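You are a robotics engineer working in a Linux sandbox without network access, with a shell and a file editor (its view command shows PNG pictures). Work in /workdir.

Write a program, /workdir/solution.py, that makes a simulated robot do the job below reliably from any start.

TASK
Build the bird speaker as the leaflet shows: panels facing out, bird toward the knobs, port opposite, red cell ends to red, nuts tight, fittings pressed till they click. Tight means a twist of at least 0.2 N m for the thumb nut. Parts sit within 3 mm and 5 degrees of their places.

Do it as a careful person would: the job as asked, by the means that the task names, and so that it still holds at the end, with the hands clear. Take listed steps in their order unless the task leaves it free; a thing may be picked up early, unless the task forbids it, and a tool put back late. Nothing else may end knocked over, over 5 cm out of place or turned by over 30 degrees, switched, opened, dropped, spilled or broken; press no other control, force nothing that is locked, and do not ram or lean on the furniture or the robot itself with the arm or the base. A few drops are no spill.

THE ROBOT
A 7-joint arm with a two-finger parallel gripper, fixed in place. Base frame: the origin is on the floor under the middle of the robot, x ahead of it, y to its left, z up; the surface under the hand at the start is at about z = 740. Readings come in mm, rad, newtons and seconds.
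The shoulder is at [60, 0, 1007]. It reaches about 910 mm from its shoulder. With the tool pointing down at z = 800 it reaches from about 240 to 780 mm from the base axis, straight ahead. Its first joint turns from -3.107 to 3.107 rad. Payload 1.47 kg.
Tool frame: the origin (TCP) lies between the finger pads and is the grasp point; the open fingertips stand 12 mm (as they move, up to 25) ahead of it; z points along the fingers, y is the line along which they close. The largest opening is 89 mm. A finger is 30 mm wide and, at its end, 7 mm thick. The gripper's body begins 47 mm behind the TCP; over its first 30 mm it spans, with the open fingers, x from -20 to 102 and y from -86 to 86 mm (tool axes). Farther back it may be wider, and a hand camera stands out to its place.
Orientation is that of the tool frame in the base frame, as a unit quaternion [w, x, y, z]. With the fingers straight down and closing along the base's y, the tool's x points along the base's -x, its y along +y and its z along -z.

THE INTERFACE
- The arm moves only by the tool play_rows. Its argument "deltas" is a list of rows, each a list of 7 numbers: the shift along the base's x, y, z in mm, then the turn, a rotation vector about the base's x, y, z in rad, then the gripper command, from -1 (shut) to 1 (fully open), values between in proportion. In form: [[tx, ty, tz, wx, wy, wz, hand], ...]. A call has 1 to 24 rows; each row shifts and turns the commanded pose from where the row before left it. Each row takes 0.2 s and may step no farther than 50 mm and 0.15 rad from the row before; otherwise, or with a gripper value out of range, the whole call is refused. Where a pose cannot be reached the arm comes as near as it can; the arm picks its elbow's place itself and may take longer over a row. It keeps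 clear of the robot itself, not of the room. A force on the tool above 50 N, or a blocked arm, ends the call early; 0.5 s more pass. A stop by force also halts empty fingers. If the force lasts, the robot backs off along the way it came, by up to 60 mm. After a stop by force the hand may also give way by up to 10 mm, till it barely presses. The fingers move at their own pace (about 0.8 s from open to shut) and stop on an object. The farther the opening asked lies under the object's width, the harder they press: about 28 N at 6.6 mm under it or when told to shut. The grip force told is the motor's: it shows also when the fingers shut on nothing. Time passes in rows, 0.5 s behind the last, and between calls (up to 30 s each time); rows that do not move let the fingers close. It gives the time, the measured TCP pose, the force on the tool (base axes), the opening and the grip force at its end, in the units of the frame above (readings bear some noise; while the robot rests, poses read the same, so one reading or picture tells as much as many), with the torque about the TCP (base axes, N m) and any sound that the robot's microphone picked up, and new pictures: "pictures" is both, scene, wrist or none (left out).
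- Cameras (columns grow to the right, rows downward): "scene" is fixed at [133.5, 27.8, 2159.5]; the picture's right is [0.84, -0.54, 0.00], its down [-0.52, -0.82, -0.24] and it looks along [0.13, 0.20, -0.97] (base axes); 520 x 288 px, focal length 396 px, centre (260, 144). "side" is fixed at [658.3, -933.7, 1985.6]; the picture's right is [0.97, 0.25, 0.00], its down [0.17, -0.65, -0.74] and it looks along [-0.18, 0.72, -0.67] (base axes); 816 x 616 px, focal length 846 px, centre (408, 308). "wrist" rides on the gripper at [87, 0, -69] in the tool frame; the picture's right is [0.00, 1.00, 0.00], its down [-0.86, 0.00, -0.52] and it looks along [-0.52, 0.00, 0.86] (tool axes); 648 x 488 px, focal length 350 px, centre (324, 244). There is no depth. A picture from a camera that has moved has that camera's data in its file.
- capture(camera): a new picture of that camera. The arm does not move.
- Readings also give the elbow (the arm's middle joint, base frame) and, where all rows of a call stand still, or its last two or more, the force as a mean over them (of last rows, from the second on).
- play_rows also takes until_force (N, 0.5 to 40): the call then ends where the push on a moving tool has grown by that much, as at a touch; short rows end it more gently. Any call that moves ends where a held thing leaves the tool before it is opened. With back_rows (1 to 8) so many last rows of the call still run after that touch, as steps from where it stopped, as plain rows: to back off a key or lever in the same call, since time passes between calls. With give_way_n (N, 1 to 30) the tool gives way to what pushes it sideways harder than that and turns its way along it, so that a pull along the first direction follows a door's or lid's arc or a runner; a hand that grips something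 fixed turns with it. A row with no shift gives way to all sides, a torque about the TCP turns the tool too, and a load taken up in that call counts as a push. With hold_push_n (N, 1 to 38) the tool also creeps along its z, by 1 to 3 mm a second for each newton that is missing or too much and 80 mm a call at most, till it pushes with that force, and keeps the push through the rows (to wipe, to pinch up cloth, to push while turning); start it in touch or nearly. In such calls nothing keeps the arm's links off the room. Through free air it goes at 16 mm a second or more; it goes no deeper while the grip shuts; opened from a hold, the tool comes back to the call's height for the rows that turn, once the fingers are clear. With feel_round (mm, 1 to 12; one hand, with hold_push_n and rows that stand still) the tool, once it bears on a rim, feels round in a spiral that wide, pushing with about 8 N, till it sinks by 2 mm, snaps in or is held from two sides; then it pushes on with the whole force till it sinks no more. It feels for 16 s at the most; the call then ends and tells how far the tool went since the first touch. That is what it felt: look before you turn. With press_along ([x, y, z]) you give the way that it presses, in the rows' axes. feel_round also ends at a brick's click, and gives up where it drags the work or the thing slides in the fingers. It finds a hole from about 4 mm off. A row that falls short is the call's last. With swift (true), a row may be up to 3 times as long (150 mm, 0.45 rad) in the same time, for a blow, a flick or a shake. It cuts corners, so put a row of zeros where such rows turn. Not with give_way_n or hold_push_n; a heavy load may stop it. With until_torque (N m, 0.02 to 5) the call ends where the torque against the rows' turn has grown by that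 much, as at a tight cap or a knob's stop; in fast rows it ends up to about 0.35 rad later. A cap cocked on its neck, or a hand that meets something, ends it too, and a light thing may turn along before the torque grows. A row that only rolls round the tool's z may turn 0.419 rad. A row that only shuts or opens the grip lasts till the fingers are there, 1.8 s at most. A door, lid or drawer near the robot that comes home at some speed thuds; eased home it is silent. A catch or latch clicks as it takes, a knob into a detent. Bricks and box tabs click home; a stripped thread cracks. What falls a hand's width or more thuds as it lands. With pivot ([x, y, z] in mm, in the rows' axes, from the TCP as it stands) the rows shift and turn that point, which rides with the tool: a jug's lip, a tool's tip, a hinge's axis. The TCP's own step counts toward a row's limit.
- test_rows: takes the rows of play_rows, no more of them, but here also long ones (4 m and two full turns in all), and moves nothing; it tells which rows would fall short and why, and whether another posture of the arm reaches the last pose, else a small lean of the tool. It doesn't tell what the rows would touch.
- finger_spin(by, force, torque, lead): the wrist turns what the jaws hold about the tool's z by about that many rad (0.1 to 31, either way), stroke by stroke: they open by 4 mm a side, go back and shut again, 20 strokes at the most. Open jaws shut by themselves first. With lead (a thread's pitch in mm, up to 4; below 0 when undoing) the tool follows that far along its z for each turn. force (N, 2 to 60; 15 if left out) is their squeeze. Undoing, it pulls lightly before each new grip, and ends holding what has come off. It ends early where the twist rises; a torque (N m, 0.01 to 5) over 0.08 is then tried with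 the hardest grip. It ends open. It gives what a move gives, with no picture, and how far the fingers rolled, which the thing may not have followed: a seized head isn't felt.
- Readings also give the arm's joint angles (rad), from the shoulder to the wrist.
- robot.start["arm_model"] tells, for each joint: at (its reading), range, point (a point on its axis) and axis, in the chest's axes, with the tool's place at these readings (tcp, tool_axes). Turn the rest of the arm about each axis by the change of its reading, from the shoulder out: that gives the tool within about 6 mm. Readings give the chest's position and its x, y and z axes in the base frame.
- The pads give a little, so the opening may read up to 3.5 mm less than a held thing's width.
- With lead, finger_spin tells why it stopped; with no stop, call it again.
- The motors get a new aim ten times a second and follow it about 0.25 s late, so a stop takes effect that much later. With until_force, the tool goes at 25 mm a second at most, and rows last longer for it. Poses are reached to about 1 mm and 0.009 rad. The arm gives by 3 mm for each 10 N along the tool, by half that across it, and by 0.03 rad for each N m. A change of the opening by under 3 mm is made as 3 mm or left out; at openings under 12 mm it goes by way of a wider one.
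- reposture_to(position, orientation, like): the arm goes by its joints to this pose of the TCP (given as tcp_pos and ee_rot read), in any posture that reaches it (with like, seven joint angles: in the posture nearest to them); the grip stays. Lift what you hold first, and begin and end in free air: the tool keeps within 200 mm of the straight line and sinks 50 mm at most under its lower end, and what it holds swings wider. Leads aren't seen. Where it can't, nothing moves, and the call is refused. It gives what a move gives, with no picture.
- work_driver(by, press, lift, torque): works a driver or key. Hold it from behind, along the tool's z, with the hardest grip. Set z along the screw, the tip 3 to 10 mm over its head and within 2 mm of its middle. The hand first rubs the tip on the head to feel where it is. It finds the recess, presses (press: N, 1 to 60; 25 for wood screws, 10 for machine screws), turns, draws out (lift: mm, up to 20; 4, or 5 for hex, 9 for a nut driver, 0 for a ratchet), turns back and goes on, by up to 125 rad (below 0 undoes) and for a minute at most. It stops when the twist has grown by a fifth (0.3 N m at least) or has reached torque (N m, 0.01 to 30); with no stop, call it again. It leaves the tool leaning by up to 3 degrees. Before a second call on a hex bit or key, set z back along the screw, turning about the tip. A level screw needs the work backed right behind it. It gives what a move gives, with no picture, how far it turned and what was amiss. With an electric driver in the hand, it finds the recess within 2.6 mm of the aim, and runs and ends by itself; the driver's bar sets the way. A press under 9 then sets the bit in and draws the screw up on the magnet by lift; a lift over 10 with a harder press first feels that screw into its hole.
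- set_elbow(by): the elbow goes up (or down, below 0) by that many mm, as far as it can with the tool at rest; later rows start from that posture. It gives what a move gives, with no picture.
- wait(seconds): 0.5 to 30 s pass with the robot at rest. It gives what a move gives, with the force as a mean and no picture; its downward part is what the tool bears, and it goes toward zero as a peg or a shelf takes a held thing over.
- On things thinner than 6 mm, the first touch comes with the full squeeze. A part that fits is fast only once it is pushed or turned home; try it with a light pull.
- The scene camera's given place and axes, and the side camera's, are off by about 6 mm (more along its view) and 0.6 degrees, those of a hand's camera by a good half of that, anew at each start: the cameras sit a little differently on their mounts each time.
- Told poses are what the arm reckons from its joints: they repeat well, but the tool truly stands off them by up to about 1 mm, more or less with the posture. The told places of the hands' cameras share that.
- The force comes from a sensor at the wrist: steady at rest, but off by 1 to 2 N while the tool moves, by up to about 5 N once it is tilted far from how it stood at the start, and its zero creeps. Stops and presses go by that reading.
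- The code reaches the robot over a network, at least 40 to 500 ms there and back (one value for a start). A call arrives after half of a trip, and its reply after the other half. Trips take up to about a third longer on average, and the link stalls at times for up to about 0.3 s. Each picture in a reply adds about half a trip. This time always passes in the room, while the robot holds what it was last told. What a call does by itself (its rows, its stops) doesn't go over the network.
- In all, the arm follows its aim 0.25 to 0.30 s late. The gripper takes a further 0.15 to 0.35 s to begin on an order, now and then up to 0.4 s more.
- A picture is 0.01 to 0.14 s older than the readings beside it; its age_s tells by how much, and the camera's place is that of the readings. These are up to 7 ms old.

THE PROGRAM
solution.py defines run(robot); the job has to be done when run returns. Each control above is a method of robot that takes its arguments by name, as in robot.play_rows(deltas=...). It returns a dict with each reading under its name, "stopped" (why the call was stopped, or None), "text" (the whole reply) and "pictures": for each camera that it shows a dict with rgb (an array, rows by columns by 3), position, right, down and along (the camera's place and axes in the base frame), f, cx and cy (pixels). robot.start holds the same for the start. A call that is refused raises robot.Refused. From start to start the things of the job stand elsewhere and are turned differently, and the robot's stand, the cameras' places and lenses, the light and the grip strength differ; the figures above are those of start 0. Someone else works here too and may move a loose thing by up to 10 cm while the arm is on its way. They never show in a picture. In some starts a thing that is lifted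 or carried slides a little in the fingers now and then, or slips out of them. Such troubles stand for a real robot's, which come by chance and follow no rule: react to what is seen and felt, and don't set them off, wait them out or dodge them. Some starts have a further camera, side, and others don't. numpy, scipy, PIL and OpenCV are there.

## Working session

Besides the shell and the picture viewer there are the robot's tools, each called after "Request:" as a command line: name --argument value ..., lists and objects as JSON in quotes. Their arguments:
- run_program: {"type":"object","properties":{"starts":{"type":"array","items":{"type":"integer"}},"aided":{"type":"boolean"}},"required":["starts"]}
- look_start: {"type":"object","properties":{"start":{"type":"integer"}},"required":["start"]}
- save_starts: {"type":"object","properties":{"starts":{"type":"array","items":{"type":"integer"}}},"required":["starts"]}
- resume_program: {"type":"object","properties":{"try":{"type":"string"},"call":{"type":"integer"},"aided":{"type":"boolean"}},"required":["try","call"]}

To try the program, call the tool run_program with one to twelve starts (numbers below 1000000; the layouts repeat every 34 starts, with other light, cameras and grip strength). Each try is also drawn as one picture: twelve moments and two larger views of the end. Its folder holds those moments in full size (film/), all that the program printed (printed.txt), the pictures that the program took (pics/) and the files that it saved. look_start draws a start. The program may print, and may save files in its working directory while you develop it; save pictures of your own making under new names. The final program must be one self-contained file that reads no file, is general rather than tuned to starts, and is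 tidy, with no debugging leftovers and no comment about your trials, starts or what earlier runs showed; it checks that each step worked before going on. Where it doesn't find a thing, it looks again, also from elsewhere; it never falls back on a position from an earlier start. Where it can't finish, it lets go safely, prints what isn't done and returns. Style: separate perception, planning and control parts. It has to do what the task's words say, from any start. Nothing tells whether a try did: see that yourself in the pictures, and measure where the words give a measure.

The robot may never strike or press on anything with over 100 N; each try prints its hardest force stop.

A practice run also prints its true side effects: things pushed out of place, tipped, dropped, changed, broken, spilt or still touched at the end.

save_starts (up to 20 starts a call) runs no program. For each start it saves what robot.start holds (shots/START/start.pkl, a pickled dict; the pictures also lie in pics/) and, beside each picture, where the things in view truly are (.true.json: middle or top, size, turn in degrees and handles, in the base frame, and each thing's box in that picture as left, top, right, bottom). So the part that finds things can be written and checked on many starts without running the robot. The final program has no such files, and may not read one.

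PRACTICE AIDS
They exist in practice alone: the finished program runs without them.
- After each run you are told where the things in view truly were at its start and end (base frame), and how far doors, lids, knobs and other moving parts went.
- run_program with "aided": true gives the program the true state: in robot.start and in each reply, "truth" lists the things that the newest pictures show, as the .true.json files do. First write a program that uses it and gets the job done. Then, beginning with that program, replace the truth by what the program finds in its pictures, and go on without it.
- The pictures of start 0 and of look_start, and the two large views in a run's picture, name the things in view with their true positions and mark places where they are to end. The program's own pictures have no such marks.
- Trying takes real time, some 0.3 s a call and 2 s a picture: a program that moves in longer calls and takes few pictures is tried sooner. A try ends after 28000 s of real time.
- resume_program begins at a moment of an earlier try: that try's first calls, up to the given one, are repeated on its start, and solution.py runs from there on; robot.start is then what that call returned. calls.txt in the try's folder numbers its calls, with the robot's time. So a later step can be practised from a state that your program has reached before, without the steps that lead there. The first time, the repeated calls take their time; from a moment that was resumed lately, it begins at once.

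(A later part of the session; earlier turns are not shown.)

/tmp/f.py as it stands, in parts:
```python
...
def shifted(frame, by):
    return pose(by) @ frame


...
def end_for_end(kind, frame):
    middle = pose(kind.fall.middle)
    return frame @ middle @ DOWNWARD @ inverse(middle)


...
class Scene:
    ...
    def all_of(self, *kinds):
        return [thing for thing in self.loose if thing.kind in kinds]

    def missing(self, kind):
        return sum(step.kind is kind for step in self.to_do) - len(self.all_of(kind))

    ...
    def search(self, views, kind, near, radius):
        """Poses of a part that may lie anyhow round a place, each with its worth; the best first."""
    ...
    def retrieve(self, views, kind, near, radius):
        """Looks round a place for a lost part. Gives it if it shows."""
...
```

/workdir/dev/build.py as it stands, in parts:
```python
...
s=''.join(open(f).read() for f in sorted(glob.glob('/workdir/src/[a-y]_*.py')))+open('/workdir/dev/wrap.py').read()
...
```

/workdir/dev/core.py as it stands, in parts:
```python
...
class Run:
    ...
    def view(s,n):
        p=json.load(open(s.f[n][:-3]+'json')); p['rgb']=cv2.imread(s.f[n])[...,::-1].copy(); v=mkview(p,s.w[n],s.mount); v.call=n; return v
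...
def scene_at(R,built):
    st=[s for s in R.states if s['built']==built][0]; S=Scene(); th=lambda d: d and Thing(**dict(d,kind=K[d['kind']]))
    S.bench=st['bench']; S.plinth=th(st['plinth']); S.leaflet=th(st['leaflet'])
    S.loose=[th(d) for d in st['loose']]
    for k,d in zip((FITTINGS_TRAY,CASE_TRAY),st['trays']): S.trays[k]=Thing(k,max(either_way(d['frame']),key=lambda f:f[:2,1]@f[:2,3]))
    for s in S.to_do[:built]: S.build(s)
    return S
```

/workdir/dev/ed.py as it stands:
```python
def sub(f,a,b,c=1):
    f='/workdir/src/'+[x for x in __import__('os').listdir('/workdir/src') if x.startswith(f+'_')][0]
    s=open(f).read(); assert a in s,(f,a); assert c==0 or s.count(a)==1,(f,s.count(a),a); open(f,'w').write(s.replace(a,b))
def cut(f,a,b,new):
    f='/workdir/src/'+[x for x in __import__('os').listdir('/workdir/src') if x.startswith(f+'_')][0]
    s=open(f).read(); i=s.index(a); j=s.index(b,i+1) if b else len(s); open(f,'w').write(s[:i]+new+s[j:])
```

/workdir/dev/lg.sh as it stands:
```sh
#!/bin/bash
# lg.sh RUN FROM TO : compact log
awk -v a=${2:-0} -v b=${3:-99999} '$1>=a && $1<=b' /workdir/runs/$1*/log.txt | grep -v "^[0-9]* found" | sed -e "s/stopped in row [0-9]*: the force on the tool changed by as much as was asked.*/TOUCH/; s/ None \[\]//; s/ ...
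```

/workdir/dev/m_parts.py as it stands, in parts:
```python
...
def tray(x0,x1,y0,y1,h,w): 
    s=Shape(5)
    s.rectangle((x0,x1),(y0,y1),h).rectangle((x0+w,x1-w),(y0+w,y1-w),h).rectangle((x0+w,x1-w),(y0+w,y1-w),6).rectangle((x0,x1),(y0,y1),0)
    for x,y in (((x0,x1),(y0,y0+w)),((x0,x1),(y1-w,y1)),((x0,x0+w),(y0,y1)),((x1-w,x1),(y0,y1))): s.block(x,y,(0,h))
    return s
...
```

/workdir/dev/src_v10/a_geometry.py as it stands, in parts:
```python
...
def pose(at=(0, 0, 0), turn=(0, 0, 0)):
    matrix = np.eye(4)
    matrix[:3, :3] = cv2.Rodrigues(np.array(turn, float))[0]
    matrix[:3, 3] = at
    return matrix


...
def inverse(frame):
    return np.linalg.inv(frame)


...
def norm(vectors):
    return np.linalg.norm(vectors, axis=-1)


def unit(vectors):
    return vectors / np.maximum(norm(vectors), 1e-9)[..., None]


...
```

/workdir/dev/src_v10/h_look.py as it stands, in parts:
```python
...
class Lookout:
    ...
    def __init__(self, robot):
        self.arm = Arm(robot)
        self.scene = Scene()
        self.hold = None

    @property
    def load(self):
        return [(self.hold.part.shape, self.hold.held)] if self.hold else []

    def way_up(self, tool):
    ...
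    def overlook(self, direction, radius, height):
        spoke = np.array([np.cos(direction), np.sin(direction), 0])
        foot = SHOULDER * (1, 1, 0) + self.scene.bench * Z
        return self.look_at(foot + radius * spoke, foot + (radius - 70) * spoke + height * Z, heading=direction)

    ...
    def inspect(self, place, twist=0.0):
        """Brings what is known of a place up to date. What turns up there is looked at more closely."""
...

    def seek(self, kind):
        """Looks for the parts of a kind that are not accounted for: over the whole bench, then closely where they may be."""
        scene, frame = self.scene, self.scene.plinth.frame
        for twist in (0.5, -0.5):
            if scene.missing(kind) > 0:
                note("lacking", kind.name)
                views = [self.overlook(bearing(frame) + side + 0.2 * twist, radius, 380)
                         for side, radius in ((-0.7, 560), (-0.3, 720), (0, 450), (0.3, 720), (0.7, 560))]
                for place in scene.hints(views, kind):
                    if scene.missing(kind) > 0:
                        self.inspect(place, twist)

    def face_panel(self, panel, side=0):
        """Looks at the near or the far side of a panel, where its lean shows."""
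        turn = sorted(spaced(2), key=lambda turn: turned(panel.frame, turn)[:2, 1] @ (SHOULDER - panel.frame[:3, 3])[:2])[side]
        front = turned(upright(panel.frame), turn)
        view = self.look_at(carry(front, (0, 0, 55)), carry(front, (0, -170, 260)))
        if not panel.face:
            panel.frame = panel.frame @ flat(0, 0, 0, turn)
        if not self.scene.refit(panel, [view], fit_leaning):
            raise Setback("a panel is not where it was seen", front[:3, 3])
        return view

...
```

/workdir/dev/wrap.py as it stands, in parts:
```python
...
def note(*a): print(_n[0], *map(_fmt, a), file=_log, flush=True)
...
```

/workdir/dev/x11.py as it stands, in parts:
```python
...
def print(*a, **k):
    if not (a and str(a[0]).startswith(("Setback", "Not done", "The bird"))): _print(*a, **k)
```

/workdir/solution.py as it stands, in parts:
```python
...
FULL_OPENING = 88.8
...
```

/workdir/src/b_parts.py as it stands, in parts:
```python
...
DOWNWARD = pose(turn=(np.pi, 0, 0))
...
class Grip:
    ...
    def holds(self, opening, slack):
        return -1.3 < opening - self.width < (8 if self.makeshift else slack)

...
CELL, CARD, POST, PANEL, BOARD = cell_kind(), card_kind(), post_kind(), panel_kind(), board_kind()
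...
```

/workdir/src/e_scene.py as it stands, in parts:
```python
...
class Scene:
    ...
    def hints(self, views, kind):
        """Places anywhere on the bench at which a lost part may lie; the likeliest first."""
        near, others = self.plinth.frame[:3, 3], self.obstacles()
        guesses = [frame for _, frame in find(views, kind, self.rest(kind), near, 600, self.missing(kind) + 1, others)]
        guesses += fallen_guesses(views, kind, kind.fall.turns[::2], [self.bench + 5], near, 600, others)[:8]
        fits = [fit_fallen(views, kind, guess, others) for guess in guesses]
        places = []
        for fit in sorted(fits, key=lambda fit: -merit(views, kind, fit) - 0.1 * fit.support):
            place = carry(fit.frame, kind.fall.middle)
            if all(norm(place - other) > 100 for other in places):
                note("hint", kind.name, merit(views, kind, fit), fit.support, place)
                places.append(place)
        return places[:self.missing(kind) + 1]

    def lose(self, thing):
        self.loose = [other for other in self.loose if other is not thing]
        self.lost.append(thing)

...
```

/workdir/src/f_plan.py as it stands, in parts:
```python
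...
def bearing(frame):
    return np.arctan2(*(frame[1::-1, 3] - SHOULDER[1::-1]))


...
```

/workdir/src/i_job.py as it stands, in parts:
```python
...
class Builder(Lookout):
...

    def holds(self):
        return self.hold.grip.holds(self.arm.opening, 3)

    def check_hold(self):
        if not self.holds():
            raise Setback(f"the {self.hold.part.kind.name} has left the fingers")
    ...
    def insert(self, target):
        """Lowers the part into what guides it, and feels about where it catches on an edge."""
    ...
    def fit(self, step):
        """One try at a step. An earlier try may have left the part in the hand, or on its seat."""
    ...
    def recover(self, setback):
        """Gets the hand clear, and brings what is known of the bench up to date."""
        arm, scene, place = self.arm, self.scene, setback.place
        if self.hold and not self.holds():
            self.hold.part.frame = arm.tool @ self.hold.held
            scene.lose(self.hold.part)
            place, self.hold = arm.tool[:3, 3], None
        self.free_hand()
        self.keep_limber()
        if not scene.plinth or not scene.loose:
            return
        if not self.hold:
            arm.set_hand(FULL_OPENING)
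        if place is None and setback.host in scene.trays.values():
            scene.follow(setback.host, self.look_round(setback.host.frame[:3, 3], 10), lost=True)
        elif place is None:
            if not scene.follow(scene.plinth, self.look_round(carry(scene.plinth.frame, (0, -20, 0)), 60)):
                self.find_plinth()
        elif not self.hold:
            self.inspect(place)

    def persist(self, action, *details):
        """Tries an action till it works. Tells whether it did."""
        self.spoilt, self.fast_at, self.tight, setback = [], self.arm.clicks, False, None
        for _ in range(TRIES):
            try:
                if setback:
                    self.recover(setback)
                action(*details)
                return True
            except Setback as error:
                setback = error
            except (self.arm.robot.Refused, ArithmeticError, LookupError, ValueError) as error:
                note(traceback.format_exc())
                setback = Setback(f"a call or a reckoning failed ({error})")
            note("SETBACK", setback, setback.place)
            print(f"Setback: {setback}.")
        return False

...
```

View /workdir/v/m1.png

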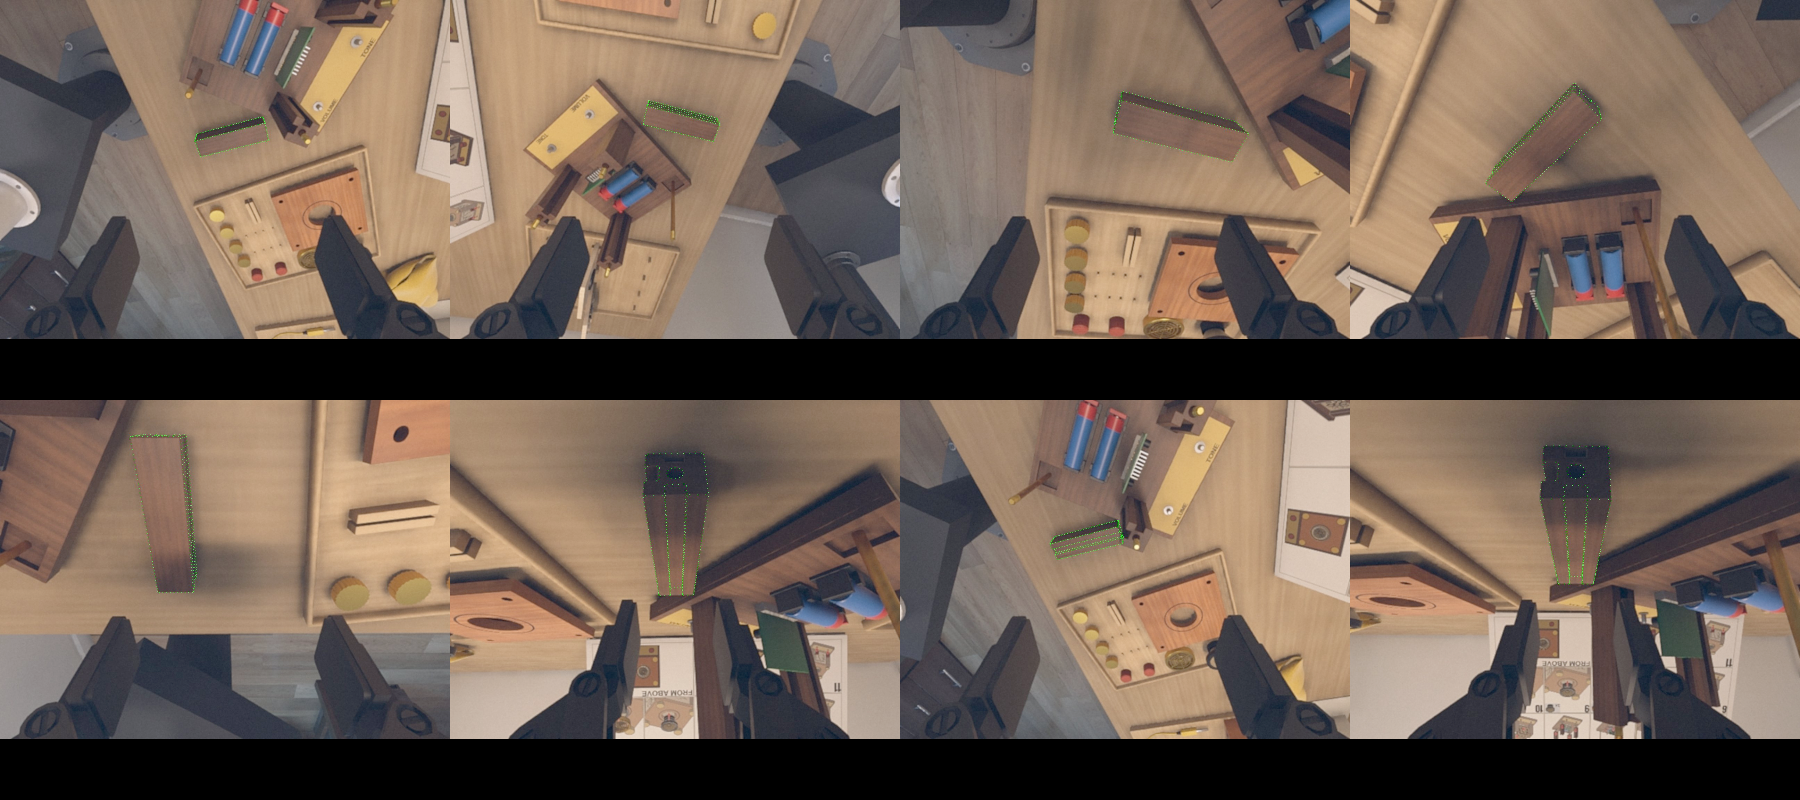

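```bash
cd /workdir && grep -n "def post_kind" -A26 src/b_parts.py; grep -n "def panel_kind" -A32 src/b_parts.py; grep -n "^DOWNWARD" src/*.py; grep -n "end_for_end" src/*.py; grep -n "def viewpoint" -A32 src/f_plan.py; grep -n "def open_places" -A12 src/f_plan.py; cat dev/build.py dev/ed.py; cat src/g_arm.py
```

```text
383:def post_kind():
384-    side, groove, depth = 13.0, 4.5, 6.8
385-    corners = [(-side, -side), (side, -side), (side, -groove), (depth, -groove), (depth, groove), (side, groove),
386-               (side, side), (groove, side), (groove, depth), (-groove, depth), (-groove, side), (-side, side)]
387-    shape = Shape(2.5).outline(corners, 100).ring((0, 0, 100), 3.45).outline(corners, 0)
388-    for corner in corners:
389-        shape.line((*corner, 0), (*corner, 100))
390-    for x, y in (((-side, depth), (-side, depth)), ((depth, side), (-side, -groove)),
391-                 ((-side, -groove), (depth, side)), ((groove, side), (groove, side))):
392-        shape.block(x, y, (0, 100))
393-    grips = tipping(pinch((0, 0, 86), 9, 26, 12, spaced(4), both_ways(0.25, 0.5, 0.75, 1.0)), 0.06, 0.12)
394-    paint = np.vstack([patch((-11, 11), (-11, 11), (100, 100)), patch((-11, 11), (-11, 11), (5, 95))])
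395-    top = Shape(1.0).outline(corners, 100).block((-side, depth), (-side, depth), (0, 100))
396-    fall = Fall((0, 0, 50), [("dark", patch((-8, 8), (-8, 8), (4, 96), 48))], tilts_about(Y, 0, np.pi / 2), about(Y, np.pi / 2),
397-                about(Y, 0, np.pi, np.pi / 2), all_round((0, 0, 50), 26, spaced(4), (9, 6, 3), both_ways(5)))
398-    return Kind("post", shape, [("dark", paint)], 1, grips, leans=(0.01, 0.01), guises=4, telltale=top, fall=fall)
399-
400-
401-def panel_kind():
402-    shape, ends = Shape(4).box((-48.25, 48.25), (-4, 4), (0, 94.2), foot=True), Shape(0.7)
403-    for x, z in itertools.product((-48.25, 48.25), (0, 94.2)):
404-        ends.line((x, -4, z), (x, 4, z))
405-    shape.add(ends, np.eye(4)).block((-36, 36), (-9, -4), (12, 82))
406-    grips = pinch((0, 0, 89), 5, 8, 14, spaced(2))
407-    for x, yaw in itertools.product((-1, 1), spaced(2)):
408-        outward = -x * np.cos(yaw)
409-        grips += pinch((0, 0, 92), 3, 8, 14, [yaw], [outward * 0.45])
401:def panel_kind():
402-    shape, ends = Shape(4).box((-48.25, 48.25), (-4, 4), (0, 94.2), foot=True), Shape(0.7)
403-    for x, z in itertools.product((-48.25, 48.25), (0, 94.2)):
404-        ends.line((x, -4, z), (x, 4, z))
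405-    shape.add(ends, np.eye(4)).block((-36, 36), (-9, -4), (12, 82))
406-    grips = pinch((0, 0, 89), 5, 8, 14, spaced(2))
407-    for x, yaw in itertools.product((-1, 1), spaced(2)):
408-        outward = -x * np.cos(yaw)
409-        grips += pinch((0, 0, 92), 3, 8, 14, [yaw], [outward * 0.45])
410-        for reach, tilt in ((0, 0.25), (30, 0.25), (38, 0.5), (40, 0.75), (41, 1.0)):
411-            grips += pinch((x * reach, 0, 88), 6, 8, 14, [yaw], [outward * tilt], cost=0.02 * reach)
412-    fall = Fall((0, 0, 47.1), [("sunlit", patch((-45, 45), (0, 0), (3, 91), 60))], tilts_about(X, -np.pi / 2, 0),
413-                about(X, -np.pi / 2, np.pi / 2), about(X, -np.pi / 4, -np.pi / 2), prises=(panel_prises(False), panel_prises(True)))
414-    return Kind("panel", shape, [("pale", patch((-46, 46), (-2.5, 2.5), (94.2, 94.2), 40))], 1,
415-                tipping(grips, 0.06, 0.12, 0.18, 0.24, 0.3), leans=(0.06, 0.0), fall=fall)
416-
417-
418-def board_kind():
419-    shape = Shape(3).rectangle((-69, 69), (-69, 69), 10).rectangle((-69, 69), (-69, 69), 0)
420-    for radius in (23.1, 31.1, 32.9):
421-        shape.ring((0, 0, 10), radius)
422-    grips = []
423-    for (a, b), yaw in zip(SIGNS, spaced(4)):
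424-        shape.ring((a * ROD, b * ROD, 10), 3.5).line((a * 69, b * 69, 0), (a * 69, b * 69, 10))
425-        shape.block((-69, 69), (17.6, 69), (0, 10), flat(0, 0, 0, yaw))
426-        grips += pinch(carry(flat(0, 0, 0, yaw), (0, 43.3, 5)), 9, 51.4, 10, yaw + spaced(2))
427-    paint = np.vstack([band(36, 64, 10, 40), *(patch((a * 62, a * 66), (b * 62, b * 66), (10, 10), 5) for a, b in SIGNS)])
428-    fall = Fall((0, 0, 5), [("orange", paint)], tilts_about(X, 0, np.pi / 4), [], about(X, 0), grips)
429-    return Kind("top board", shape, [("orange", paint)], 4, grips, stands=16.0, fall=fall)
430-
431-
432-def round_fall(height, width, paint, mark=None):
433-    return Fall((0, 0, height), paint, tilts_about(Y, 0, np.pi), about(Y, np.pi / 2, np.pi), about(Y, 0, 0.3, np.pi / 2, np.pi),
src/b_parts.py:16:DOWNWARD = pose(turn=(np.pi, 0, 0))
src/d_search.py:168:def end_for_end(kind, frame):
src/d_search.py:195:        frame = max(fit.frame, end_for_end(kind, fit.frame), key=lambda frame: mark_evidence(views, kind, frame))
src/e_scene.py:159:            part.frame = min(part.frame, end_for_end(kind, part.frame), key=lambda frame: distance(frame, former.frame))
335:def viewpoint(scene, target, eye, present, load, heading, headroom):
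336-    """A pose that puts the camera at the eye, or as near as the arm can, with the target well in view."""
337-    inward, hand = np.r_[unit(SHOULDER[:2] - eye[:2]), 0], hand_shape(round(FULL_OPENING))
338-    headings = spaced(24) if heading is None else heading + np.array(both_ways(0.2, 0.4))
339-    for retreat in np.arange(0, 400, 20):
340-        place, options = eye + retreat * inward, []
341-        for yaw, pitch in itertools.product(headings, np.arange(-0.3, 0.95, 0.15)):
342-            tool = flat(0, 0, 0, yaw) @ DOWNWARD @ pose(turn=pitch * Y)
343-            tool[:3, 3] = place - carry(tool, CAMERA[:3, 3])
344-            right, down, along = carry(inverse(tool @ CAMERA), target)
345-            aside = np.hypot(right / along, down / along + 0.12)
346-            if along > 0 and aside < 0.3:
347-                cost = strain(tool) + 4 * aside + abs(pitch) + 0.3 * angle_between(tool, present)
348-                options.append((cost, tool))
349-        for cost, tool in sorted(options, key=lambda option: option[0]):
350-            height = lowest(tool, load) - scene.bench
351-            if np.isfinite(cost) and height > headroom and all(
352-                    gap_between(hand, above, scene.obstacles(), 25) >= 25 for above in [tool, *climb(tool, HEADROOM - height)]):
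353-                return tool
354-        eye = eye + (5 if headroom == HEADROOM else 15) * Z
355-    return None
188:def open_places(scene, count=8):
189-    """The roomiest places within easy reach, in the trays and on the strip of bench between them."""
190-    first, second = (carry(tray.frame, np.outer(np.linspace(-100, 100, 9), Y)) for tray in scene.trays.values())
191-    points = np.vstack([first + share * (second - first) for share in np.linspace(-0.15, 1.15, 40)])
192-    taken = cKDTree(np.vstack([carry(frame, shape.skin)[:, :2] for shape, frame in scene.obstacles()]))
193-    worth = np.minimum(taken.query(points[:, :2])[0], 45) - 0.1 * np.abs(norm(points[:, :2] - SHOULDER[:2]) - 520)
194-    places = []
195-    for point in points[np.argsort(-worth)]:
196-        if len(places) < count and scene.floor_at(point) < scene.bench + DECK and all(norm(point - other) > 45 for other in places):
197-            places.append(point)
198-    return places
199-
200-
import sys,glob,pickle,base64,argparse
a=argparse.ArgumentParser(); a.add_argument('--run'); a.add_argument('--step',type=int); a.add_argument('--stop',type=int,default=99); a.add_argument('--extra'); a=a.parse_args()
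s=''.join(open(f).read() for f in sorted(glob.glob('/workdir/src/[a-y]_*.py')))+open('/workdir/dev/wrap.py').read()
st=''
if a.run:
    S=[x for x in pickle.load(open(glob.glob(f'/workdir/runs/{a.run}*/states.pkl')[0],'rb')) if x['built']==a.step][0]
    st=base64.b64encode(pickle.dumps(S)).decode(); print('resume at call',S['call'])
s+=f'\nSTATE={st!r}\nSTOP={a.stop}\n'
if a.extra: s+=open(a.extra).read()
open('/workdir/solution.py','w').write(s); compile(s,'s','exec')
def sub(f,a,b,c=1):
    f='/workdir/src/'+[x for x in __import__('os').listdir('/workdir/src') if x.startswith(f+'_')][0]
    s=open(f).read(); assert a in s,(f,a); assert c==0 or s.count(a)==1,(f,s.count(a),a); open(f,'w').write(s.replace(a,b))
def cut(f,a,b,new):
    f='/workdir/src/'+[x for x in __import__('os').listdir('/workdir/src') if x.startswith(f+'_')][0]
    s=open(f).read(); i=s.index(a); j=s.index(b,i+1) if b else len(s); open(f,'w').write(s[:i]+new+s[j:])


# =============================================================================
# Control: the arm and the gripper
# =============================================================================


class Setback(Exception):
    """Something did not go as planned; the step can be tried again, after a new look at the place."""

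    def __init__(self, reason, place=None, host=None):
        super().__init__(reason)
        self.place = place  # where loose parts may have moved
        self.host = host    # a tray that may have slid


class Arm:
    """Moves the tool between poses, and keeps its newest readings."""

    def __init__(self, robot):
        self.robot = robot
        self.mount = np.eye(4)
        self.offsets = []
        self.asked = FULL_OPENING
        self.clicks = 0
        self.hitch = None   # why the last move ended early
        self.tare = np.zeros(3)
        self._read(robot.start)
        self.aim = self.tool

    def _read(self, reply):
        self.reply = reply
        self.opening = reply["width"]
        self.force = np.array(reply["force"]) - self.tare
        self.swivel, self.roll = reply["joint angles"][2], reply["joint angles"][6]
        self.clicks += "snap" in reply["text"] or "click" in reply["text"]
        picture = (reply.get("pictures") or {}).get("wrist")
        if picture:
            self.view = View(picture, self.opening, self.mount)
            self.tool = self.view.tool
            self.offsets.append(self.tool[:3, 3] - reply["tcp_pos"])
        else:
            turn = Rotation.from_quat(np.roll(reply["ee_rot"], -1)).as_rotvec()
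            self.tool = pose(reply["tcp_pos"] + np.median(self.offsets, axis=0), turn)

    def play(self, poses, openings=(), **options):
        """Runs through the poses, one to a row, the first ones with these openings. Tells whether it came to their end."""
        poses, openings = list(poses), iter(openings)
        while poses:
            part, poses, rows = poses[:24], poses[24:], []
            for a, b in zip([self.aim] + part, part):
                self.set_hand(next(openings, self.asked))
                rows.append([*(b - a)[:3, 3].tolist(), *turn_of(b @ inverse(a)).tolist(), 2 * self.asked / FULL_OPENING - 1])
            self._read(self.robot.play_rows(deltas=rows, **{
                key: value for key, value in options.items() if key != "pictures" or not poses}))
            self.aim = part[-1]
            short = distance(self.aim, self.tool) - norm(self.force) * 0.35 + 100 * max(angle_between(self.aim, self.tool) - 0.05, 0)
            self.hitch = self.reply["stopped"] or short > 12 and "hold_push_n" not in options and "it fell short"
            if self.hitch or short > 2.5:
                self.aim = self.tool
            if self.hitch:
                return False
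        return True

    def rows_through(self, waypoints, stride):
        poses, start, roll = [], self.aim, self.roll
        for waypoint in waypoints:
            poses += glide(start, waypoint, roll, stride)
            start, roll = waypoint, roll if angle_between(start, waypoint) < 0.2 else wrist_of(waypoint)[1]
        return poses

    def move(self, waypoints, stride=40.0, look=False):
        """Goes through free air."""
        poses = self.rows_through(waypoints, stride)
        poses.append(poses[-1] if poses else self.aim)
        if not self.play(poses, **({"pictures": "wrist"} if look else {})):
            raise Setback("the arm was stopped: " + self.hitch)
        miss = twist_of(inverse(self.aim) @ self.tool)
        self.aim = self.aim @ pose(0.5 * miss[:3], 0.3 * miss[3:])

    def look(self):
        self.play([self.aim], pictures="wrist")
        return self.view

    def feel(self, waypoints, force, stride=5.0, **options):
        """Goes slowly till something pushes back with the force. Tells whether the way was free."""
        return self.play(self.rows_through(waypoints, stride), until_force=float(force), **options)

    def settle(self, goal, point=(0, 0, 0), within=0.3):
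        """Brings a point that rides with the tool to its goal; the joints take their aims in steps."""
        for attempt in range(8):
            self.move([goal], stride=20)
            miss = carry(goal, point) - carry(self.tool, point)
            if norm(miss[:2]) < within + 0.06 * attempt and abs(miss[2]) < 1:
                break
        if norm(miss) > 2.5:
            raise Setback("the arm does not get to its place")

    def zero(self):
        """Takes the present force reading for no force."""
        self.tare = self.tare + self.force
        self.force = np.zeros(3)

    def press(self, force, depth):
        """Pushes straight down, harder and harder, till something clicks or the force or the depth is reached."""
        start, clicks = self.tool, self.clicks
        outward = np.r_[unit(start[:2, 3] - SHOULDER[:2]), 0]
        for _ in range(24):
            goal = force if self.clicks == clicks else 7.0
            if self.force[2] > goal - 1.5 or self.tool[2, 3] < start[2, 3] - depth:
                break
            sideways = (0.6 * (start - self.tool)[:3, 3] + 0.1 * self.force) * (1, 1, 0)
            deeper = np.clip(0.3 * (goal - self.force[2]), 0.5, 1.8)
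            if not self.play([shifted(self.aim, sideways - deeper * (Z + 0.3 * outward))] * 2):
                break
            trace("push", twist_of(self.tool)[:3] - twist_of(start)[:3], self.force, self.clicks)

    def relax(self):
        """Takes the load off the tool, so that it does not spring when it lets go."""
        for _ in range(5):
            if norm(self.force) < 4:
                break
            outward = np.r_[unit(self.tool[:2, 3] - SHOULDER[:2]), 0]
            back = 0.25 * (self.force[2] - 2) * (Z + 0.3 * outward) + 0.12 * self.force * (1, 1, 0)
            self.play([shifted(self.aim, back)] * 2)

    def feel_round(self, radius):
        self.play([self.aim] * 4, hold_push_n=8.0, press_along=[0, 0, -1], feel_round=float(radius))
        self.aim = shifted(self.tool, -self.force * (0.15, 0.15, 0.3))

    def rub(self, radius, turn, point):
        """Slides in a small spiral, out and in again, under a light push."""
        phase = np.arange(1, 25) / 24
        sizes, angles = np.sin(np.pi * phase), 6 * np.pi * phase
        centre = carry(self.aim, point)
        rows = [flat(*(centre + radius * size * np.array([np.cos(angle), np.sin(angle), 0])), turn * size * np.sin(0.7 * angle))
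                @ shifted(self.aim, -centre) for size, angle in zip(sizes, angles)]
        self.play(rows, hold_push_n=4.0, press_along=[0, 0, -1])
        self.aim = shifted(self.tool, -self.force * (0.15, 0.15, 0.3))

    def set_hand(self, opening):
        """The fingers go to this opening during the next move."""
        self.asked = float(np.clip(opening, 0, FULL_OPENING))

    def open_to(self, opening):
        self.set_hand(opening)
        self.play([self.aim] * 2)

    def draw_along(self, stages, force):
        """Goes in one go through poses, each with its opening, and shuts. The fingertip that
        touches the work at the outset bears on it with the force, which eases as the fingers close."""
        self.press(force, 7)
        first, widest = stages[0]
        sunk = first[2, 3] + finger_length(self.opening) - finger_length(widest) - self.aim[2, 3]
        rows = [(shifted(tool, (0.15 * force * (1 - opening / widest) - sunk) * Z), opening)
                for (start, _), (goal, opening) in zip(stages[:1] + stages, stages) for tool in glide(start, goal, self.roll, 10)]
        note("  preload", sunk, self.force)
        self.play([tool for tool, _ in rows], [opening * (opening > 28) for _, opening in rows[1:]] + [0])
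        note("  drawn", self.opening, self.reply["grip_force"], self.force, self.hitch)

    def straighten_elbow(self):
        """Takes the posture with the elbow upright, from which the wrist turns equally far both ways."""
        turn = np.roll(Rotation.from_matrix(self.tool[:3, :3]).as_quat(), 1)
        like = [float(bearing(self.tool)), -0.3, 0, 2.1, 0, 1.35, float(wrist_of(self.tool)[1])]
        try:
            self._read(self.robot.reposture_to(position=list(self.reply["tcp_pos"]), orientation=turn.tolist(), like=like))
        except self.robot.Refused:
            return
        self.aim = self.tool

    def raise_elbow(self):
        """Lifts an elbow that has swung aside: with the hand aslant, the forearm would come down on the work."""
        if 0.6 < abs(self.swivel) < 2.5 and self.tool[2, 2] > -0.88:
            self._read(self.robot.set_elbow(by=300.0))
            note("elbow", self.swivel, self.roll, twist_of(inverse(self.aim) @ self.tool))

    def spin(self, angle, **options):
        """Turns what is between the fingers. Tells how far they rolled, and whether the twist stopped them."""
        self._read(self.robot.finger_spin(by=float(angle), **options))
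        self.aim = self.tool
        self.set_hand(self.opening)
        rolled = re.search(r"fingers rolled: (-?[\d.]+)", self.reply["text"])
        return abs(float(rolled[1])) if rolled else 0.0, "twist" in (self.reply["stopped"] or "")
```

```bash
cd /workdir && cp -r src dev/src_v11a && python3 - <<'EOF'
import sys; sys.path.insert(0,'dev')
from ed import *
sub('d','''def end_for_end(kind, frame):
    middle = pose(kind.fall.middle)
    return frame @ middle @ DOWNWARD @ inverse(middle)''','''def end_for_end(kind, frame):
    """Turns a part over about a diagonal, which leaves a post's grooves where they are."""
    middle = pose(kind.fall.middle)
    return frame @ middle @ pose(turn=np.pi * unit(X + Y)) @ inverse(middle)''')

sub('e','''    def lose(self, thing):''','''    def leads(self, views, kind):
        """Where to look closely for a lost part: at the hints near the work, at patches that cover the work, at the other hints."""
        first, second = (tray.frame[:3, 3] for tray in self.trays.values())
        across = 90 * np.cross(Z, unit(second - first))
        patches = [first + share * (second - first) + side * across for share in np.linspace(-0.15, 1.15, 5) for side in (-1, 1)]
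        formers = [thing.middle for thing in self.lost if thing.kind is kind] or [self.plinth.frame[:3, 3]]
        patches.sort(key=lambda patch: norm(np.subtract(formers, patch)).min())
        hints = [(norm(np.subtract(patches, place)).min() < 170, place) for place in self.hints(views, kind)]
        return [place for near, place in hints if near] + patches + [place for near, place in hints if not near]

    def lose(self, thing):''')
sub('e','''            if all(norm(place - other) > 100 for other in places):''','''            if fit.support > 0.3 and all(norm(place - other) > 100 for other in places):''')

cut('h','    def seek(self, kind):','    def face_panel','''    def seek(self, kind):
        """Looks for the parts of a kind that are not accounted for: over the whole bench, then closely at place after place.

        After a setback the search goes on where it left off."""
        scene, frame = self.scene, self.scene.plinth.frame
        while scene.missing(kind) > 0:
            twist = 0.5 * (-1) ** self.searches
            if self.leads:
                self.inspect(self.leads.pop(0), twist)
            elif self.searches < SEARCHES:
                note("lacking", kind.name)
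                views = [self.overlook(bearing(frame) + side + 0.2 * twist, radius, 380)
                         for side, radius in ((-0.7, 560), (-0.3, 720), (0, 450), (0.3, 720), (0.7, 560))]
                self.leads, self.searches = scene.leads(views, kind), self.searches + 1
            else:
                return
        self.leads, self.searches = [], 0

''')
sub('h','''        self.hold = None

    @property
    def load''','''        self.hold = None
        self.leads = []     # places that are still to be searched for a lost part
        self.searches = 0

    @property
    def load''')
sub('h','''# =============================================================================


@dataclass
class Hold:''','''# =============================================================================

SEARCHES = 2    # of the whole bench for a lost part, in one step


@dataclass
class Hold:''')
sub('i','''        self.spoilt, self.fast_at, self.tight, setback = [], self.arm.clicks, False, None
''','''        self.spoilt, self.fast_at, self.tight, setback = [], self.arm.clicks, False, None
        self.leads, self.searches = [], 0
''')
sub('i','''    def holds(self):
        return self.hold.grip.holds(self.arm.opening, 3)
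''','''    def holds(self):
        """Fingers that are told to shut stay apart only on the part, however it has settled between them."""
        grip, opening = self.hold.grip, self.arm.opening
        return grip.holds(opening, 3) or not grip.light and 0.6 * grip.width + 1 < opening < grip.width
''')
sub('i','''        if not scene.plinth or not scene.loose:
            return
''','''        if len(scene.trays) < 2:
            return
''')
EOF
grep -n "^def norm\|^norm\|^def unit" -A3 src/a_geometry.py; cat dev/wrap.py; grep -n "def survey" -A24 src/h_look.py | head -5; grep -n "def prises\|def panel_prises\|def card_prises\|class Prise" -A22 src/b_parts.py | grep -n "Grip\|light\|makeshift"
```

```text
78:def norm(vectors):
79-    return np.linalg.norm(vectors, axis=-1)
80-
81-
82:def unit(vectors):
83-    return vectors / np.maximum(norm(vectors), 1e-9)[..., None]
84-
85-


# ---- development harness ----
import pickle, base64, traceback
np.set_printoptions(suppress=True, linewidth=250, precision=2)
_log = open("log.txt", "w"); _n = [0]; _k = [0]
_KINDS = {k.name: k for k in (PLINTH, LEAFLET, CASE_TRAY, FITTINGS_TRAY, CELL, CARD, POST, PANEL, BOARD, NUT, SPEAKER, GRILLE, KNOB)}
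def _fmt(a):
    if isinstance(a, (float, np.floating)): return "%.2f" % a
    if isinstance(a, np.ndarray) and a.shape == (6,): return "[%.1f %.1f %.1f | %.0f %.0f %.0f]" % (*a[:3], *(1000 * a[3:]))
    return str(a).replace("\n", " ")
def note(*a): print(_n[0], *map(_fmt, a), file=_log, flush=True)
def show(name, views, items, crop=True):
    for view in views:
        s = 2
        im = cv2.resize(view.rgb, None, fx=s, fy=s, interpolation=cv2.INTER_CUBIC)
        for shape, frame in items:
            P, T = visible_edges(view, shape, frame, [o for o in items if o[1] is not frame])
            for u, v in (view.project(carry(frame, P)) + .5) * s - .5: im[int(round(v)):int(round(v)) + 2, int(round(u)):int(round(u)) + 2] = (0, 255, 0)
        _k[0] += 1
        cv2.imwrite("o_%04d_%03d_%s.jpg" % (view.call, _k[0], name), im[..., ::-1], [1, 85])
_vi = View.__init__
def _vinit(self, picture, opening, mount): _vi(self, picture, opening, mount); self.rgb = picture["rgb"]; self.call = _n[0]
View.__init__ = _vinit
_tr = open("trace.txt", "w")
def trace(*a): print(_n[0], *map(_fmt, a), file=_tr, flush=True)
def state(b, name, target):
    arm = b.arm
    note(name, twist_of(inverse(target.frame) @ arm.tool @ b.hold.held), np.round(arm.force, 1), "c%d" % arm.clicks, "w%.1f" % arm.opening,
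         *[line[:60].replace("stopped in row", "row") for line in arm.reply["text"].split("\n") if not re.match(r"(t:|tcp_pos|ee_rot|force|mean force|moment|width|grip_force|joint|elbow|chest|strokes)", line)])
def _state(b):
    th = lambda t: t and dict(kind=t.kind.name, frame=t.frame, face=t.face, carving=t.carving)
    s = b.scene
    return dict(call=_n[0], mount=b.arm.mount, offsets=b.arm.offsets, hand=2*b.arm.asked/FULL_OPENING-1, aim=b.arm.aim, tare=b.arm.tare, bench=s.bench, plinth=th(s.plinth), leaflet=th(s.leaflet),
                loose=[th(t) for t in s.loose], trays=[th(t) for t in s.trays.values()], built=20 - len(s.to_do))
_states = []
def checkpoint(b, step):
    _states.append(pickle.loads(pickle.dumps(_state(b)))); pickle.dump(_states, open("states.pkl", "wb"))
    note("=====", 20 - len(b.scene.to_do), step.name, "t", b.arm.reply["t"])
    if 20 - len(b.scene.to_do) >= STOP: raise SystemExit
def _restore(b, st):
    th = lambda d: d and Thing(**dict(d, kind=_KINDS[d["kind"]]))
    s = b.scene; _n[0] = st["call"]
    b.arm.mount[:] = st["mount"]; b.arm.offsets = list(st["offsets"]); b.arm.asked = (st["hand"]+1)/2*FULL_OPENING; b.arm.aim = st["aim"]; b.arm.tare = st.get("tare", np.zeros(3))
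    s.bench = st["bench"]; s.plinth = th(st["plinth"]); s.leaflet = th(st["leaflet"])
    s.loose = [th(d) for d in st["loose"]]
    for k, d in zip((FITTINGS_TRAY, CASE_TRAY), st["trays"]): s.trays[k] = Thing(k, max(either_way(d["frame"]), key=lambda f: f[:2, 1] @ f[:2, 3]))
    for step in s.to_do[:st["built"]]: s.build(step)
class _Robot:
    def __init__(self, robot): self._r = robot; self.start = robot.start; self.Refused = robot.Refused; self.calls = open("replies.txt", "w"); self.pics = {}
    def __getattr__(self, name):
        def call(**k):
            _n[0] += 1
            o = getattr(self._r, name)(**k)
            p = (o.get("pictures") or {}).get("wrist")
            if p: self.pics[_n[0]] = o["width"]; pickle.dump(self.pics, open("widths.pkl", "wb"))
            rows = k.pop("deltas", None)
            print(_n[0], name, k, "" if rows is None else "%d rows %s hand %.2f" % (len(rows), np.sum(rows, 0)[:6], rows[-1][6]), "->", o["text"].replace("\n", " | ")[:900],
                  *([[(t["name"][:9], *t.get("centre", ()), t.get("yaw"), t.get("tilt")) for t in o["truth"]]] if o.get("truth") else []), file=self.calls, flush=True)
            return o
        return call
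def run(robot):
    if STATE and not robot.start.get("pictures"): robot.start["pictures"] = robot.capture(camera="wrist")["pictures"]
    b = Builder(_Robot(robot))
    if STATE: _restore(b, pickle.loads(base64.b64decode(STATE)))
    try: b.run()
    except SystemExit: pass
    except Exception: note(traceback.format_exc()); print(traceback.format_exc()[-160:])
    print("built", 20 - len(b.scene.to_do))
117:    def survey(self):
118-        scene = self.scene
119-        self.limber_up()
120-        views = [self.find_plinth()]
121-        self.calibrate(views[0])
```

```bash
cd /workdir && python3 - <<'EOF'
import glob,re
for f in sorted(glob.glob('runs/*/replies.txt')):
    L=open(f).read().split('\n')
    for i,l in enumerate(L):
        if 'held thing left' in l:
            w=lambda s:(re.search(r'width: ([\d.]+)',s) or [0,'?'])[1]
            print(f.split('/')[1][4:],w(L[i-1]),'->',w(l),end=' | ')
EOF
echo; cat > dev/t55.py <<'EOF'
exec(open('/workdir/dev/core.py').read())
VERBOSE=True
R=Run('055_start5023'); S=scene_at(R,7)
p=min(S.all_of(PANEL),key=lambda p:norm(p.frame[:2,3]-(204,642))); p.frame=shifted(p.frame,(209,-106,156)); S.lose(p)
V=[R.view(n) for n in (342,343,344,345,346)]
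t=time.time(); L=S.leads(V,PANEL); print(np.array(L).round(), time.time()-t)
near=min(L,key=lambda q:norm(q[:2]-(229,491)))
t=time.time(); part=S.retrieve([R.view(n) for n in (336,337,338)],PANEL,near,160); print(part and (part.frame,part.fallen), time.time()-t)
EOF
python3 dev/t55.py
```

```text
start0 51.7 -> 43.6 | start0 38.0 -> 40.0 | start6 1.6 -> 0.0 | start4 8.0 -> 0.0 | start14 8.1 -> 0.0 | start15 52.8 -> 5.6 | start15 52.8 -> 0.0 | start16 25.9 -> 0.0 | start8 8.0 -> 0.0 | start8 25.6 -> 0.0 | start0 67.7 -> 56.3 | start0 59.2 -> 54.7 | start0 51.1 -> 46.4 | start0 68.0 -> 66.8 | start0 82.8 -> 71.3 | start0 78.8 -> 74.0 | start0 64.4 -> 59.6 | start0 54.7 -> 50.4 | start0 50.4 -> 45.5 | start0 37.6 -> 34.4 | start0 77.6 -> 74.0 | start0 68.4 -> 66.4 | start0 61.6 -> 57.6 | start0 53.3 -> 49.1 | start0 45.5 -> 41.6 | start0 77.6 -> 72.7 | start0 71.6 -> 0.0 | start0 82.8 -> 78.8 | start0 72.7 -> 70.7 | start0 70.7 -> 67.7 | start0 67.7 -> 62.5 | start0 54.0 -> 46.1 | start0 46.8 -> 42.5 | start0 35.3 -> 30.8 | start0 78.8 -> 74.0 | start0 66.1 -> 65.2 | start0 58.3 -> 54.7 | start0 54.7 -> 51.7 | start0 47.2 -> 41.9 | start0 41.9 -> 38.3 | start0 28.8 -> 25.9 | start0 89.6 -> 25.9 | start10 25.9 -> 0.0 | start16 25.9 -> 0.0 | start4 22.4 -> 0.0 | start40 8.1 -> 0.0 | start68 25.9 -> 0.0 | start68 8.1 -> 0.0 | start68 52.9 -> 0.0 | start71 8.0 -> 0.0 | start68 52.9 -> 0.0 | start103 25.9 -> 0.0 | start105 89.8 -> 65.6 | start105 86.4 -> 0.0 | start105 7.5 -> 1.7 | start108 25.6 -> 0.0 | start111 89.6 -> 28.8 | start111 87.5 -> 0.0 | start70 25.9 -> 0.0 | start23 1.5 -> 0.0 | start126 25.9 -> 0.0 | start126 59.6 -> 0.0 | start131 22.0 -> 0.0 | start135 17.9 -> 0.0 | start5023 8.0 -> 0.0 | 
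hint panel 0.6405747115436349 0.47449977794865084 [133.689  32.618 781.159]
hint panel 0.49954717336750537 0.37670769272774335 [744.819 532.774 792.684]
[[433. 513. 740.]
 [292. 659. 740.]
 [304. 388. 740.]
 [575. 368. 740.]
 [163. 534. 740.]
 [446. 242. 740.]
 [150. 805. 740.]
 [ 21. 679. 740.]
 [717. 222. 740.]
 [588.  97. 740.]
 [134.  33. 781.]
 [745. 533. 793.]] 51.988698959350586
search panel 1.0531502331510572 [229.2 488.6 787.4] 0.20820758935553957
search panel 0.4870344400718985 [231.2 487.2 792.9] 0.800398504269645
(array([[ -0.925,   0.38 ,   0.004, 229.06 ],
       [ -0.38 ,  -0.925,  -0.001, 488.603],
       [  0.003,  -0.002,   1.   , 740.28 ],
       [  0.   ,   0.   ,   0.   ,   1.   ]]), np.False_) 9.838866233825684
```

```bash
cd /workdir && nproc && cat dev/x9.py && cat > dev/x12.py <<'EOF'

# practice only: the port panel has just slipped out on its way
_restore0 = _restore
def _restore(b, st):
    _restore0(b, st); s = b.scene; _n[0] = 346
    p = min(s.all_of(PANEL), key=lambda p: norm(p.frame[:2, 3] - (204, 642))); p.frame = shifted(p.frame, (209, -106, 156)); s.lose(p)
    b.arm.aim = b.arm.tool; b.arm.asked = FULL_OPENING
EOF
python3 dev/build.py --run 055_start5023 --step 7 --stop 8 --extra dev/x12.py; stat -c '%y %n' runs/056_start11057/solution.py runs/056_start11057/film.png runs/053_start32/solution.py runs/053_start*/film.png | cut -c12-19,36-
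```

```text
2

# practice only: lets some parts fall soon after they are lifted
_lift, _done, _rng = Builder.lift, set(), []
def _lift_and_drop(self, part, grip, held):
    _lift(self, part, grip, held)
    arm, scene = self.arm, self.scene
    if not _rng: _rng.append(np.random.default_rng(int(abs(arm.tool[0, 3] * 100)) + SEED))
    rng, key = _rng[0], len(scene.to_do)
    if key in _done: return
    _done.add(key)
    if rng.random() > ODDS.get(part.kind.name, ODDS["else"]): return
    rise = rng.choice([rng.uniform(5, 50), rng.uniform(50, 150)])
    arm.move(climb(arm.aim, rise))
    if rng.random() < 0.25:
        arm.move(self.way_up(arm.aim))
        arm.move([shifted(arm.aim, rng.uniform(0.1, 0.6) * (scene.plinth.frame - arm.aim)[:3, 3] * (1, 1, 0))])
    arm.set_hand(self.hold.grip.width + 4)
    shift, turn, P = 2 * Z + rng.normal(size=3) * 1.2 * (1, 1, 0), rng.normal(size=3) * 0.012, [arm.aim]
    for _ in range(4): P.append(shifted(pose(turn=turn) @ shifted(P[-1], -P[-1][:3, 3]), P[-1][:3, 3] + shift))
    arm.play(P[1:]); arm.open_to(0)
    note("DROPPED", part.kind.name, part.face, rise); _print(part.kind.name[-5:], end=" ")
    raise Setback("dropped")
Builder.lift = _lift_and_drop
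_print = print
def print(*a, **k):
    if not (a and str(a[0]).startswith(("Setback", "Not done", "The bird"))): _print(*a, **k)
resume at call 320
21:24:44 runs/056_start11057/solution.py
00:00:00 runs/056_start11057/film.png
04:00:08 runs/053_start32/solution.py
00:00:00 runs/053_start1002/film.png
00:00:00 runs/053_start10049/film.png
00:00:00 runs/053_start2005/film.png
00:00:00 runs/053_start3011/film.png
00:00:00 runs/053_start32/film.png
00:00:00 runs/053_start33/film.png
00:00:00 runs/053_start4017/film.png
00:00:00 runs/053_start5023/film.png
00:00:00 runs/053_start6029/film.png
00:00:00 runs/053_start7031/film.png
00:00:00 runs/053_start8037/film.png
00:00:00 runs/053_start9041/film.png
```

Request:
resume_program --try "055_start5023" --call 346 --aided true

```text
start 5023: the program ran to its end; ended at 1713 s after 160 calls; force stops 0; side effects: none; picture: runs/057_start5023/film.png
truly, at the start (base frame, mm): speaker plinth middle [439.0, 456.0, 809.0], turned -43.0 degrees; corner post middle [23.0, 679.0, 796.0], turned -47.0 degrees; corner post middle [205.0, 708.0, 796.0], turned 165.0 degrees; corner post middle [104.0, 638.0, 796.0], turned -19.0 degrees; corner post middle [146.0, 547.0, 796.0], turned -47.0 degrees; bird panel middle [117.0, 725.0, 793.0], turned -47.0 degrees; port panel middle [203.0, 641.0, 793.0], turned -47.0 degrees; rosette panel middle [182.0, 786.0, 793.0], turned -47.0 degrees; rosette panel middle [264.0, 699.0, 793.0], turned -47.0 degrees; top board middle [606.0, 291.0, 761.0], turned -49.0 degrees; small loudspeaker middle [710.0, 229.0, 764.0], turned -49.0 degrees; brass grille middle [655.0, 179.0, 752.0], turned -49.0 degrees; amplifier card middle [493.0, 249.0, 771.0], turned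 -49.0 degrees; battery cell middle [559.0, 197.0, 755.0], turned -49.0 degrees; wooden knob middle [608.0, 129.0, 754.0], turned -49.0 degrees; battery cell middle [534.0, 174.0, 755.0], turned -49.0 degrees
truly, at the end (base frame, mm): speaker plinth middle [427.0, 443.0, 809.0], turned -42.0 degrees; corner post middle [447.0, 381.0, 809.0], turned 48.0 degrees; corner post middle [522.0, 463.0, 809.0], turned 138.0 degrees; corner post middle [364.0, 457.0, 809.0], turned -42.0 degrees; corner post middle [439.0, 539.0, 809.0], turned -132.0 degrees; bird panel middle [116.0, 724.0, 793.0], turned -47.0 degrees; port panel middle [550.0, 524.0, 789.0], turned -113.0 degrees; rosette panel middle [182.0, 786.0, 793.0], turned -47.0 degrees; rosette panel middle [264.0, 699.0, 793.0], turned -47.0 degrees; top board middle [606.0, 291.0, 761.0], turned -49.0 degrees; small loudspeaker middle [710.0, 229.0, 764.0], turned -49.0 degrees; brass grille middle [655.0, 179.0, 752.0], turned -49.0 degrees; amplifier card middle [418.0, 433.0, 791.0], turned -43.0 degrees; battery cell middle [463.0, 482.0, 776.0], turned -43.0 degrees; wooden knob middle [608.0, 129.0, 754.0], turned -49.0 degrees; battery cell middle [443.0, 459.0, 776.0], turned -42.0 degrees
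Setback: the panel does not go in.
Setback: the arm was stopped: stopped in row 24: the held thing left the tool; the commanded pose is now the measured one.
Setback: the fingers missed the panel.
Setback: a panel is not where it was seen.
Setback: a panel is not where it was seen.
Setback: the port panel is not to be seen.
Setback: the port panel is not to be seen.
Setback: the port panel is not to be seen.
Setback: the port panel is not to be seen.
Setback: the port panel is not to be seen.
Setback: the port panel is not to be seen.
Setback: the port panel is not to be seen.
Setback: the port panel is not to be seen.
Setback: the port panel is not to be seen.
Setback: the port panel is not to be seen.
Setback: the port panel is not to be seen.
Setback: the port panel is not to be seen.
Setback: the port panel is not to be seen.
Setback: the port panel is not to be seen.
Setback: the port panel is not to be seen.
Not done: port panel, bird panel, rosette panel, rosette panel, top board, thumb nut, thumb nut, thumb nut, thumb nut, loudspeaker, grille, knob, knob.
built 7
```

```bash
cd /workdir && cp dev/final_v10.py solution.py; W=190 dev/lg.sh 057_start5023 346 500 | grep -v "plinth 0\.\|tray 0\." | head -120
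```

```text
346 ===== 7 port panel t 1023.80
349 seated 0.27 0.00 [-0.0 -0.1 1.5 | 10 -1 4]
349 lacking panel
354 hint panel 0.63 0.49 [745.13 533.1 792.67]
354 hint panel 0.58 0.45 [133.84 33.51 780.63]
358 search panel 0.46 [448. 643.7 790.8] 1.09
358 search panel 0.42 [447.3 645.5 786.8] 6.09
361 search panel 0.48 [386.2 691.4 791.4] 4.48
361 search panel 0.48 [386.2 691.4 791.4] 4.48
361 spot 0.76 0.96 [0.1 0.4 -0.2 | 4 0 -2]
365 search panel 1.15 [228.9 488.6 787.3] 0.59
365 search panel 1.15 [228.9 488.6 787.3] 0.59
369 search panel 1.10 [229.1 488.3 787.4] 0.20
369 search panel 1.10 [229.1 488.3 787.4] 0.20
371 spot 0.79 0.91 [-0.8 2.5 -0.1 | 71 1 4]
371 panel 0.08 -0.08 0.14
372 spot 0.77 0.91 [-0.1 -0.1 0.0 | 1 0 2]
372 panel 0.08 0.07 0.53
373 spot 0.79 0.91 [0.7 1.2 0.1 | 7 0 -1]
373 panel 0.08 0.08 0.51
375 spot 0.80 0.91 [0.2 0.8 0.1 | 9 0 2]
375 panel 0.01 -0.01 0.09
377 spot 0.86 0.91 [-0.2 1.3 0.0 | 17 0 -5]
377 panel 0.02 1.13 0.06
379 spot 0.80 0.91 [0.1 -1.4 0.0 | -16 -0 6]
379 plan 0.26 0.00 0.00 0.00
380 spot 0.80 0.79 [-0.2 0.8 0.0 | 11 0 -3]
384 grip 8.00 28.10 [-0.5 -0.4 0.3] [-0.4 0.1 0.6 | 3 2 1]
386 held 0.85 [0.7 0.0 2.4 | -1 -0 -0]
387 held 0.86 [0.8 0.0 2.4 | -1 -2 -0]
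393 aimed [-0.5 -0.1 96.5 | 0 0 -3] [ 0.2 0.1 -0.4] c0 w8.0
394 down [0.6 -0.3 95.3 | -2 -5 -5] [ 0.3 -0.1 0.4] c0 w8.0 row 5: the force on the tool changed by as much a
395 held 0.83 [0.8 -0.0 2.4 | -3 -2 0]
395 measured [0.6 0.0 95.3 | 1 -6 -5] [0.1 0. 0.3] c0 w8.0
395 SETBACK the panel does not go in None
401 SETBACK the arm was stopped: stopped in row 24: the held thing left the tool; the commanded pose is now the measured one None
405 search panel 0.59 [535.9 528.1 810.5] 35.41
405 search panel 0.50 [533.2 528.2 804.5] 26.90
405 panel 0.03 1.17 0.08
405 fallen panel [0.49 0.48 0.49 0.48] 1.17 port
411 search panel 0.80 [547.9 523.6 789.8] 53.16
411 search panel 0.54 [550.2 523.9 785.7] 58.32
411 panel 0.02 1.18 0.10
411 fallen panel [0.76 0.54 0.76 0.54] 1.18 port
411 prise 8.00 None
411 plan 12.67 0.00 0.00 1.57
413 spot 0.80 0.48 [-0.3 0.0 0.2 | -8 2 0]
419 grip 34.30 0.10 [ 0. 0.1 -0.2] [-0.0 0.0 0.0 | 0 -0 0]
420 SETBACK the fingers missed the panel [511.18 530.97 761.63]
425 search panel 0.56 [462.3 632.6 792.8] 1.05
425 search panel 0.51 [462.2 634. 791.6] 0.69
427 spot 0.41 0.52 [0.5 -0.4 0.0 | -51 -0 -4]
427 SETBACK a panel is not where it was seen [462.87 633.28 745.76]
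431 spot 0.41 0.52 [4.3 0.1 0.1 | -131 -0 -4]
433 spot 0.39 0.51 [-3.5 -0.3 -0.0 | 77 0 -2]
433 SETBACK a panel is not where it was seen [466.25 630.65 745.85]
437 spot 0.41 0.52 [0.0 0.3 -0.0 | -5 0 2]
437 search panel 0.56 [436. 662.4 791.6] 6.53
437 search panel 0.44 [390.4 695.6 807.6] 6.73
439 spot 0.43 0.48 [24.9 0.1 0.4 | 245 -13 -3]
439 panel 0.13 -0.01 0.16
439 SETBACK the port panel is not to be seen None
443 SETBACK the port panel is not to be seen None
447 SETBACK the port panel is not to be seen None
453 SETBACK the port panel is not to be seen None
457 SETBACK the port panel is not to be seen None
461 SETBACK the port panel is not to be seen None
467 SETBACK the port panel is not to be seen None
471 SETBACK the port panel is not to be seen None
477 SETBACK the port panel is not to be seen None
481 SETBACK the port panel is not to be seen None
485 SETBACK the port panel is not to be seen None
491 SETBACK the port panel is not to be seen None
495 SETBACK the port panel is not to be seen None
```

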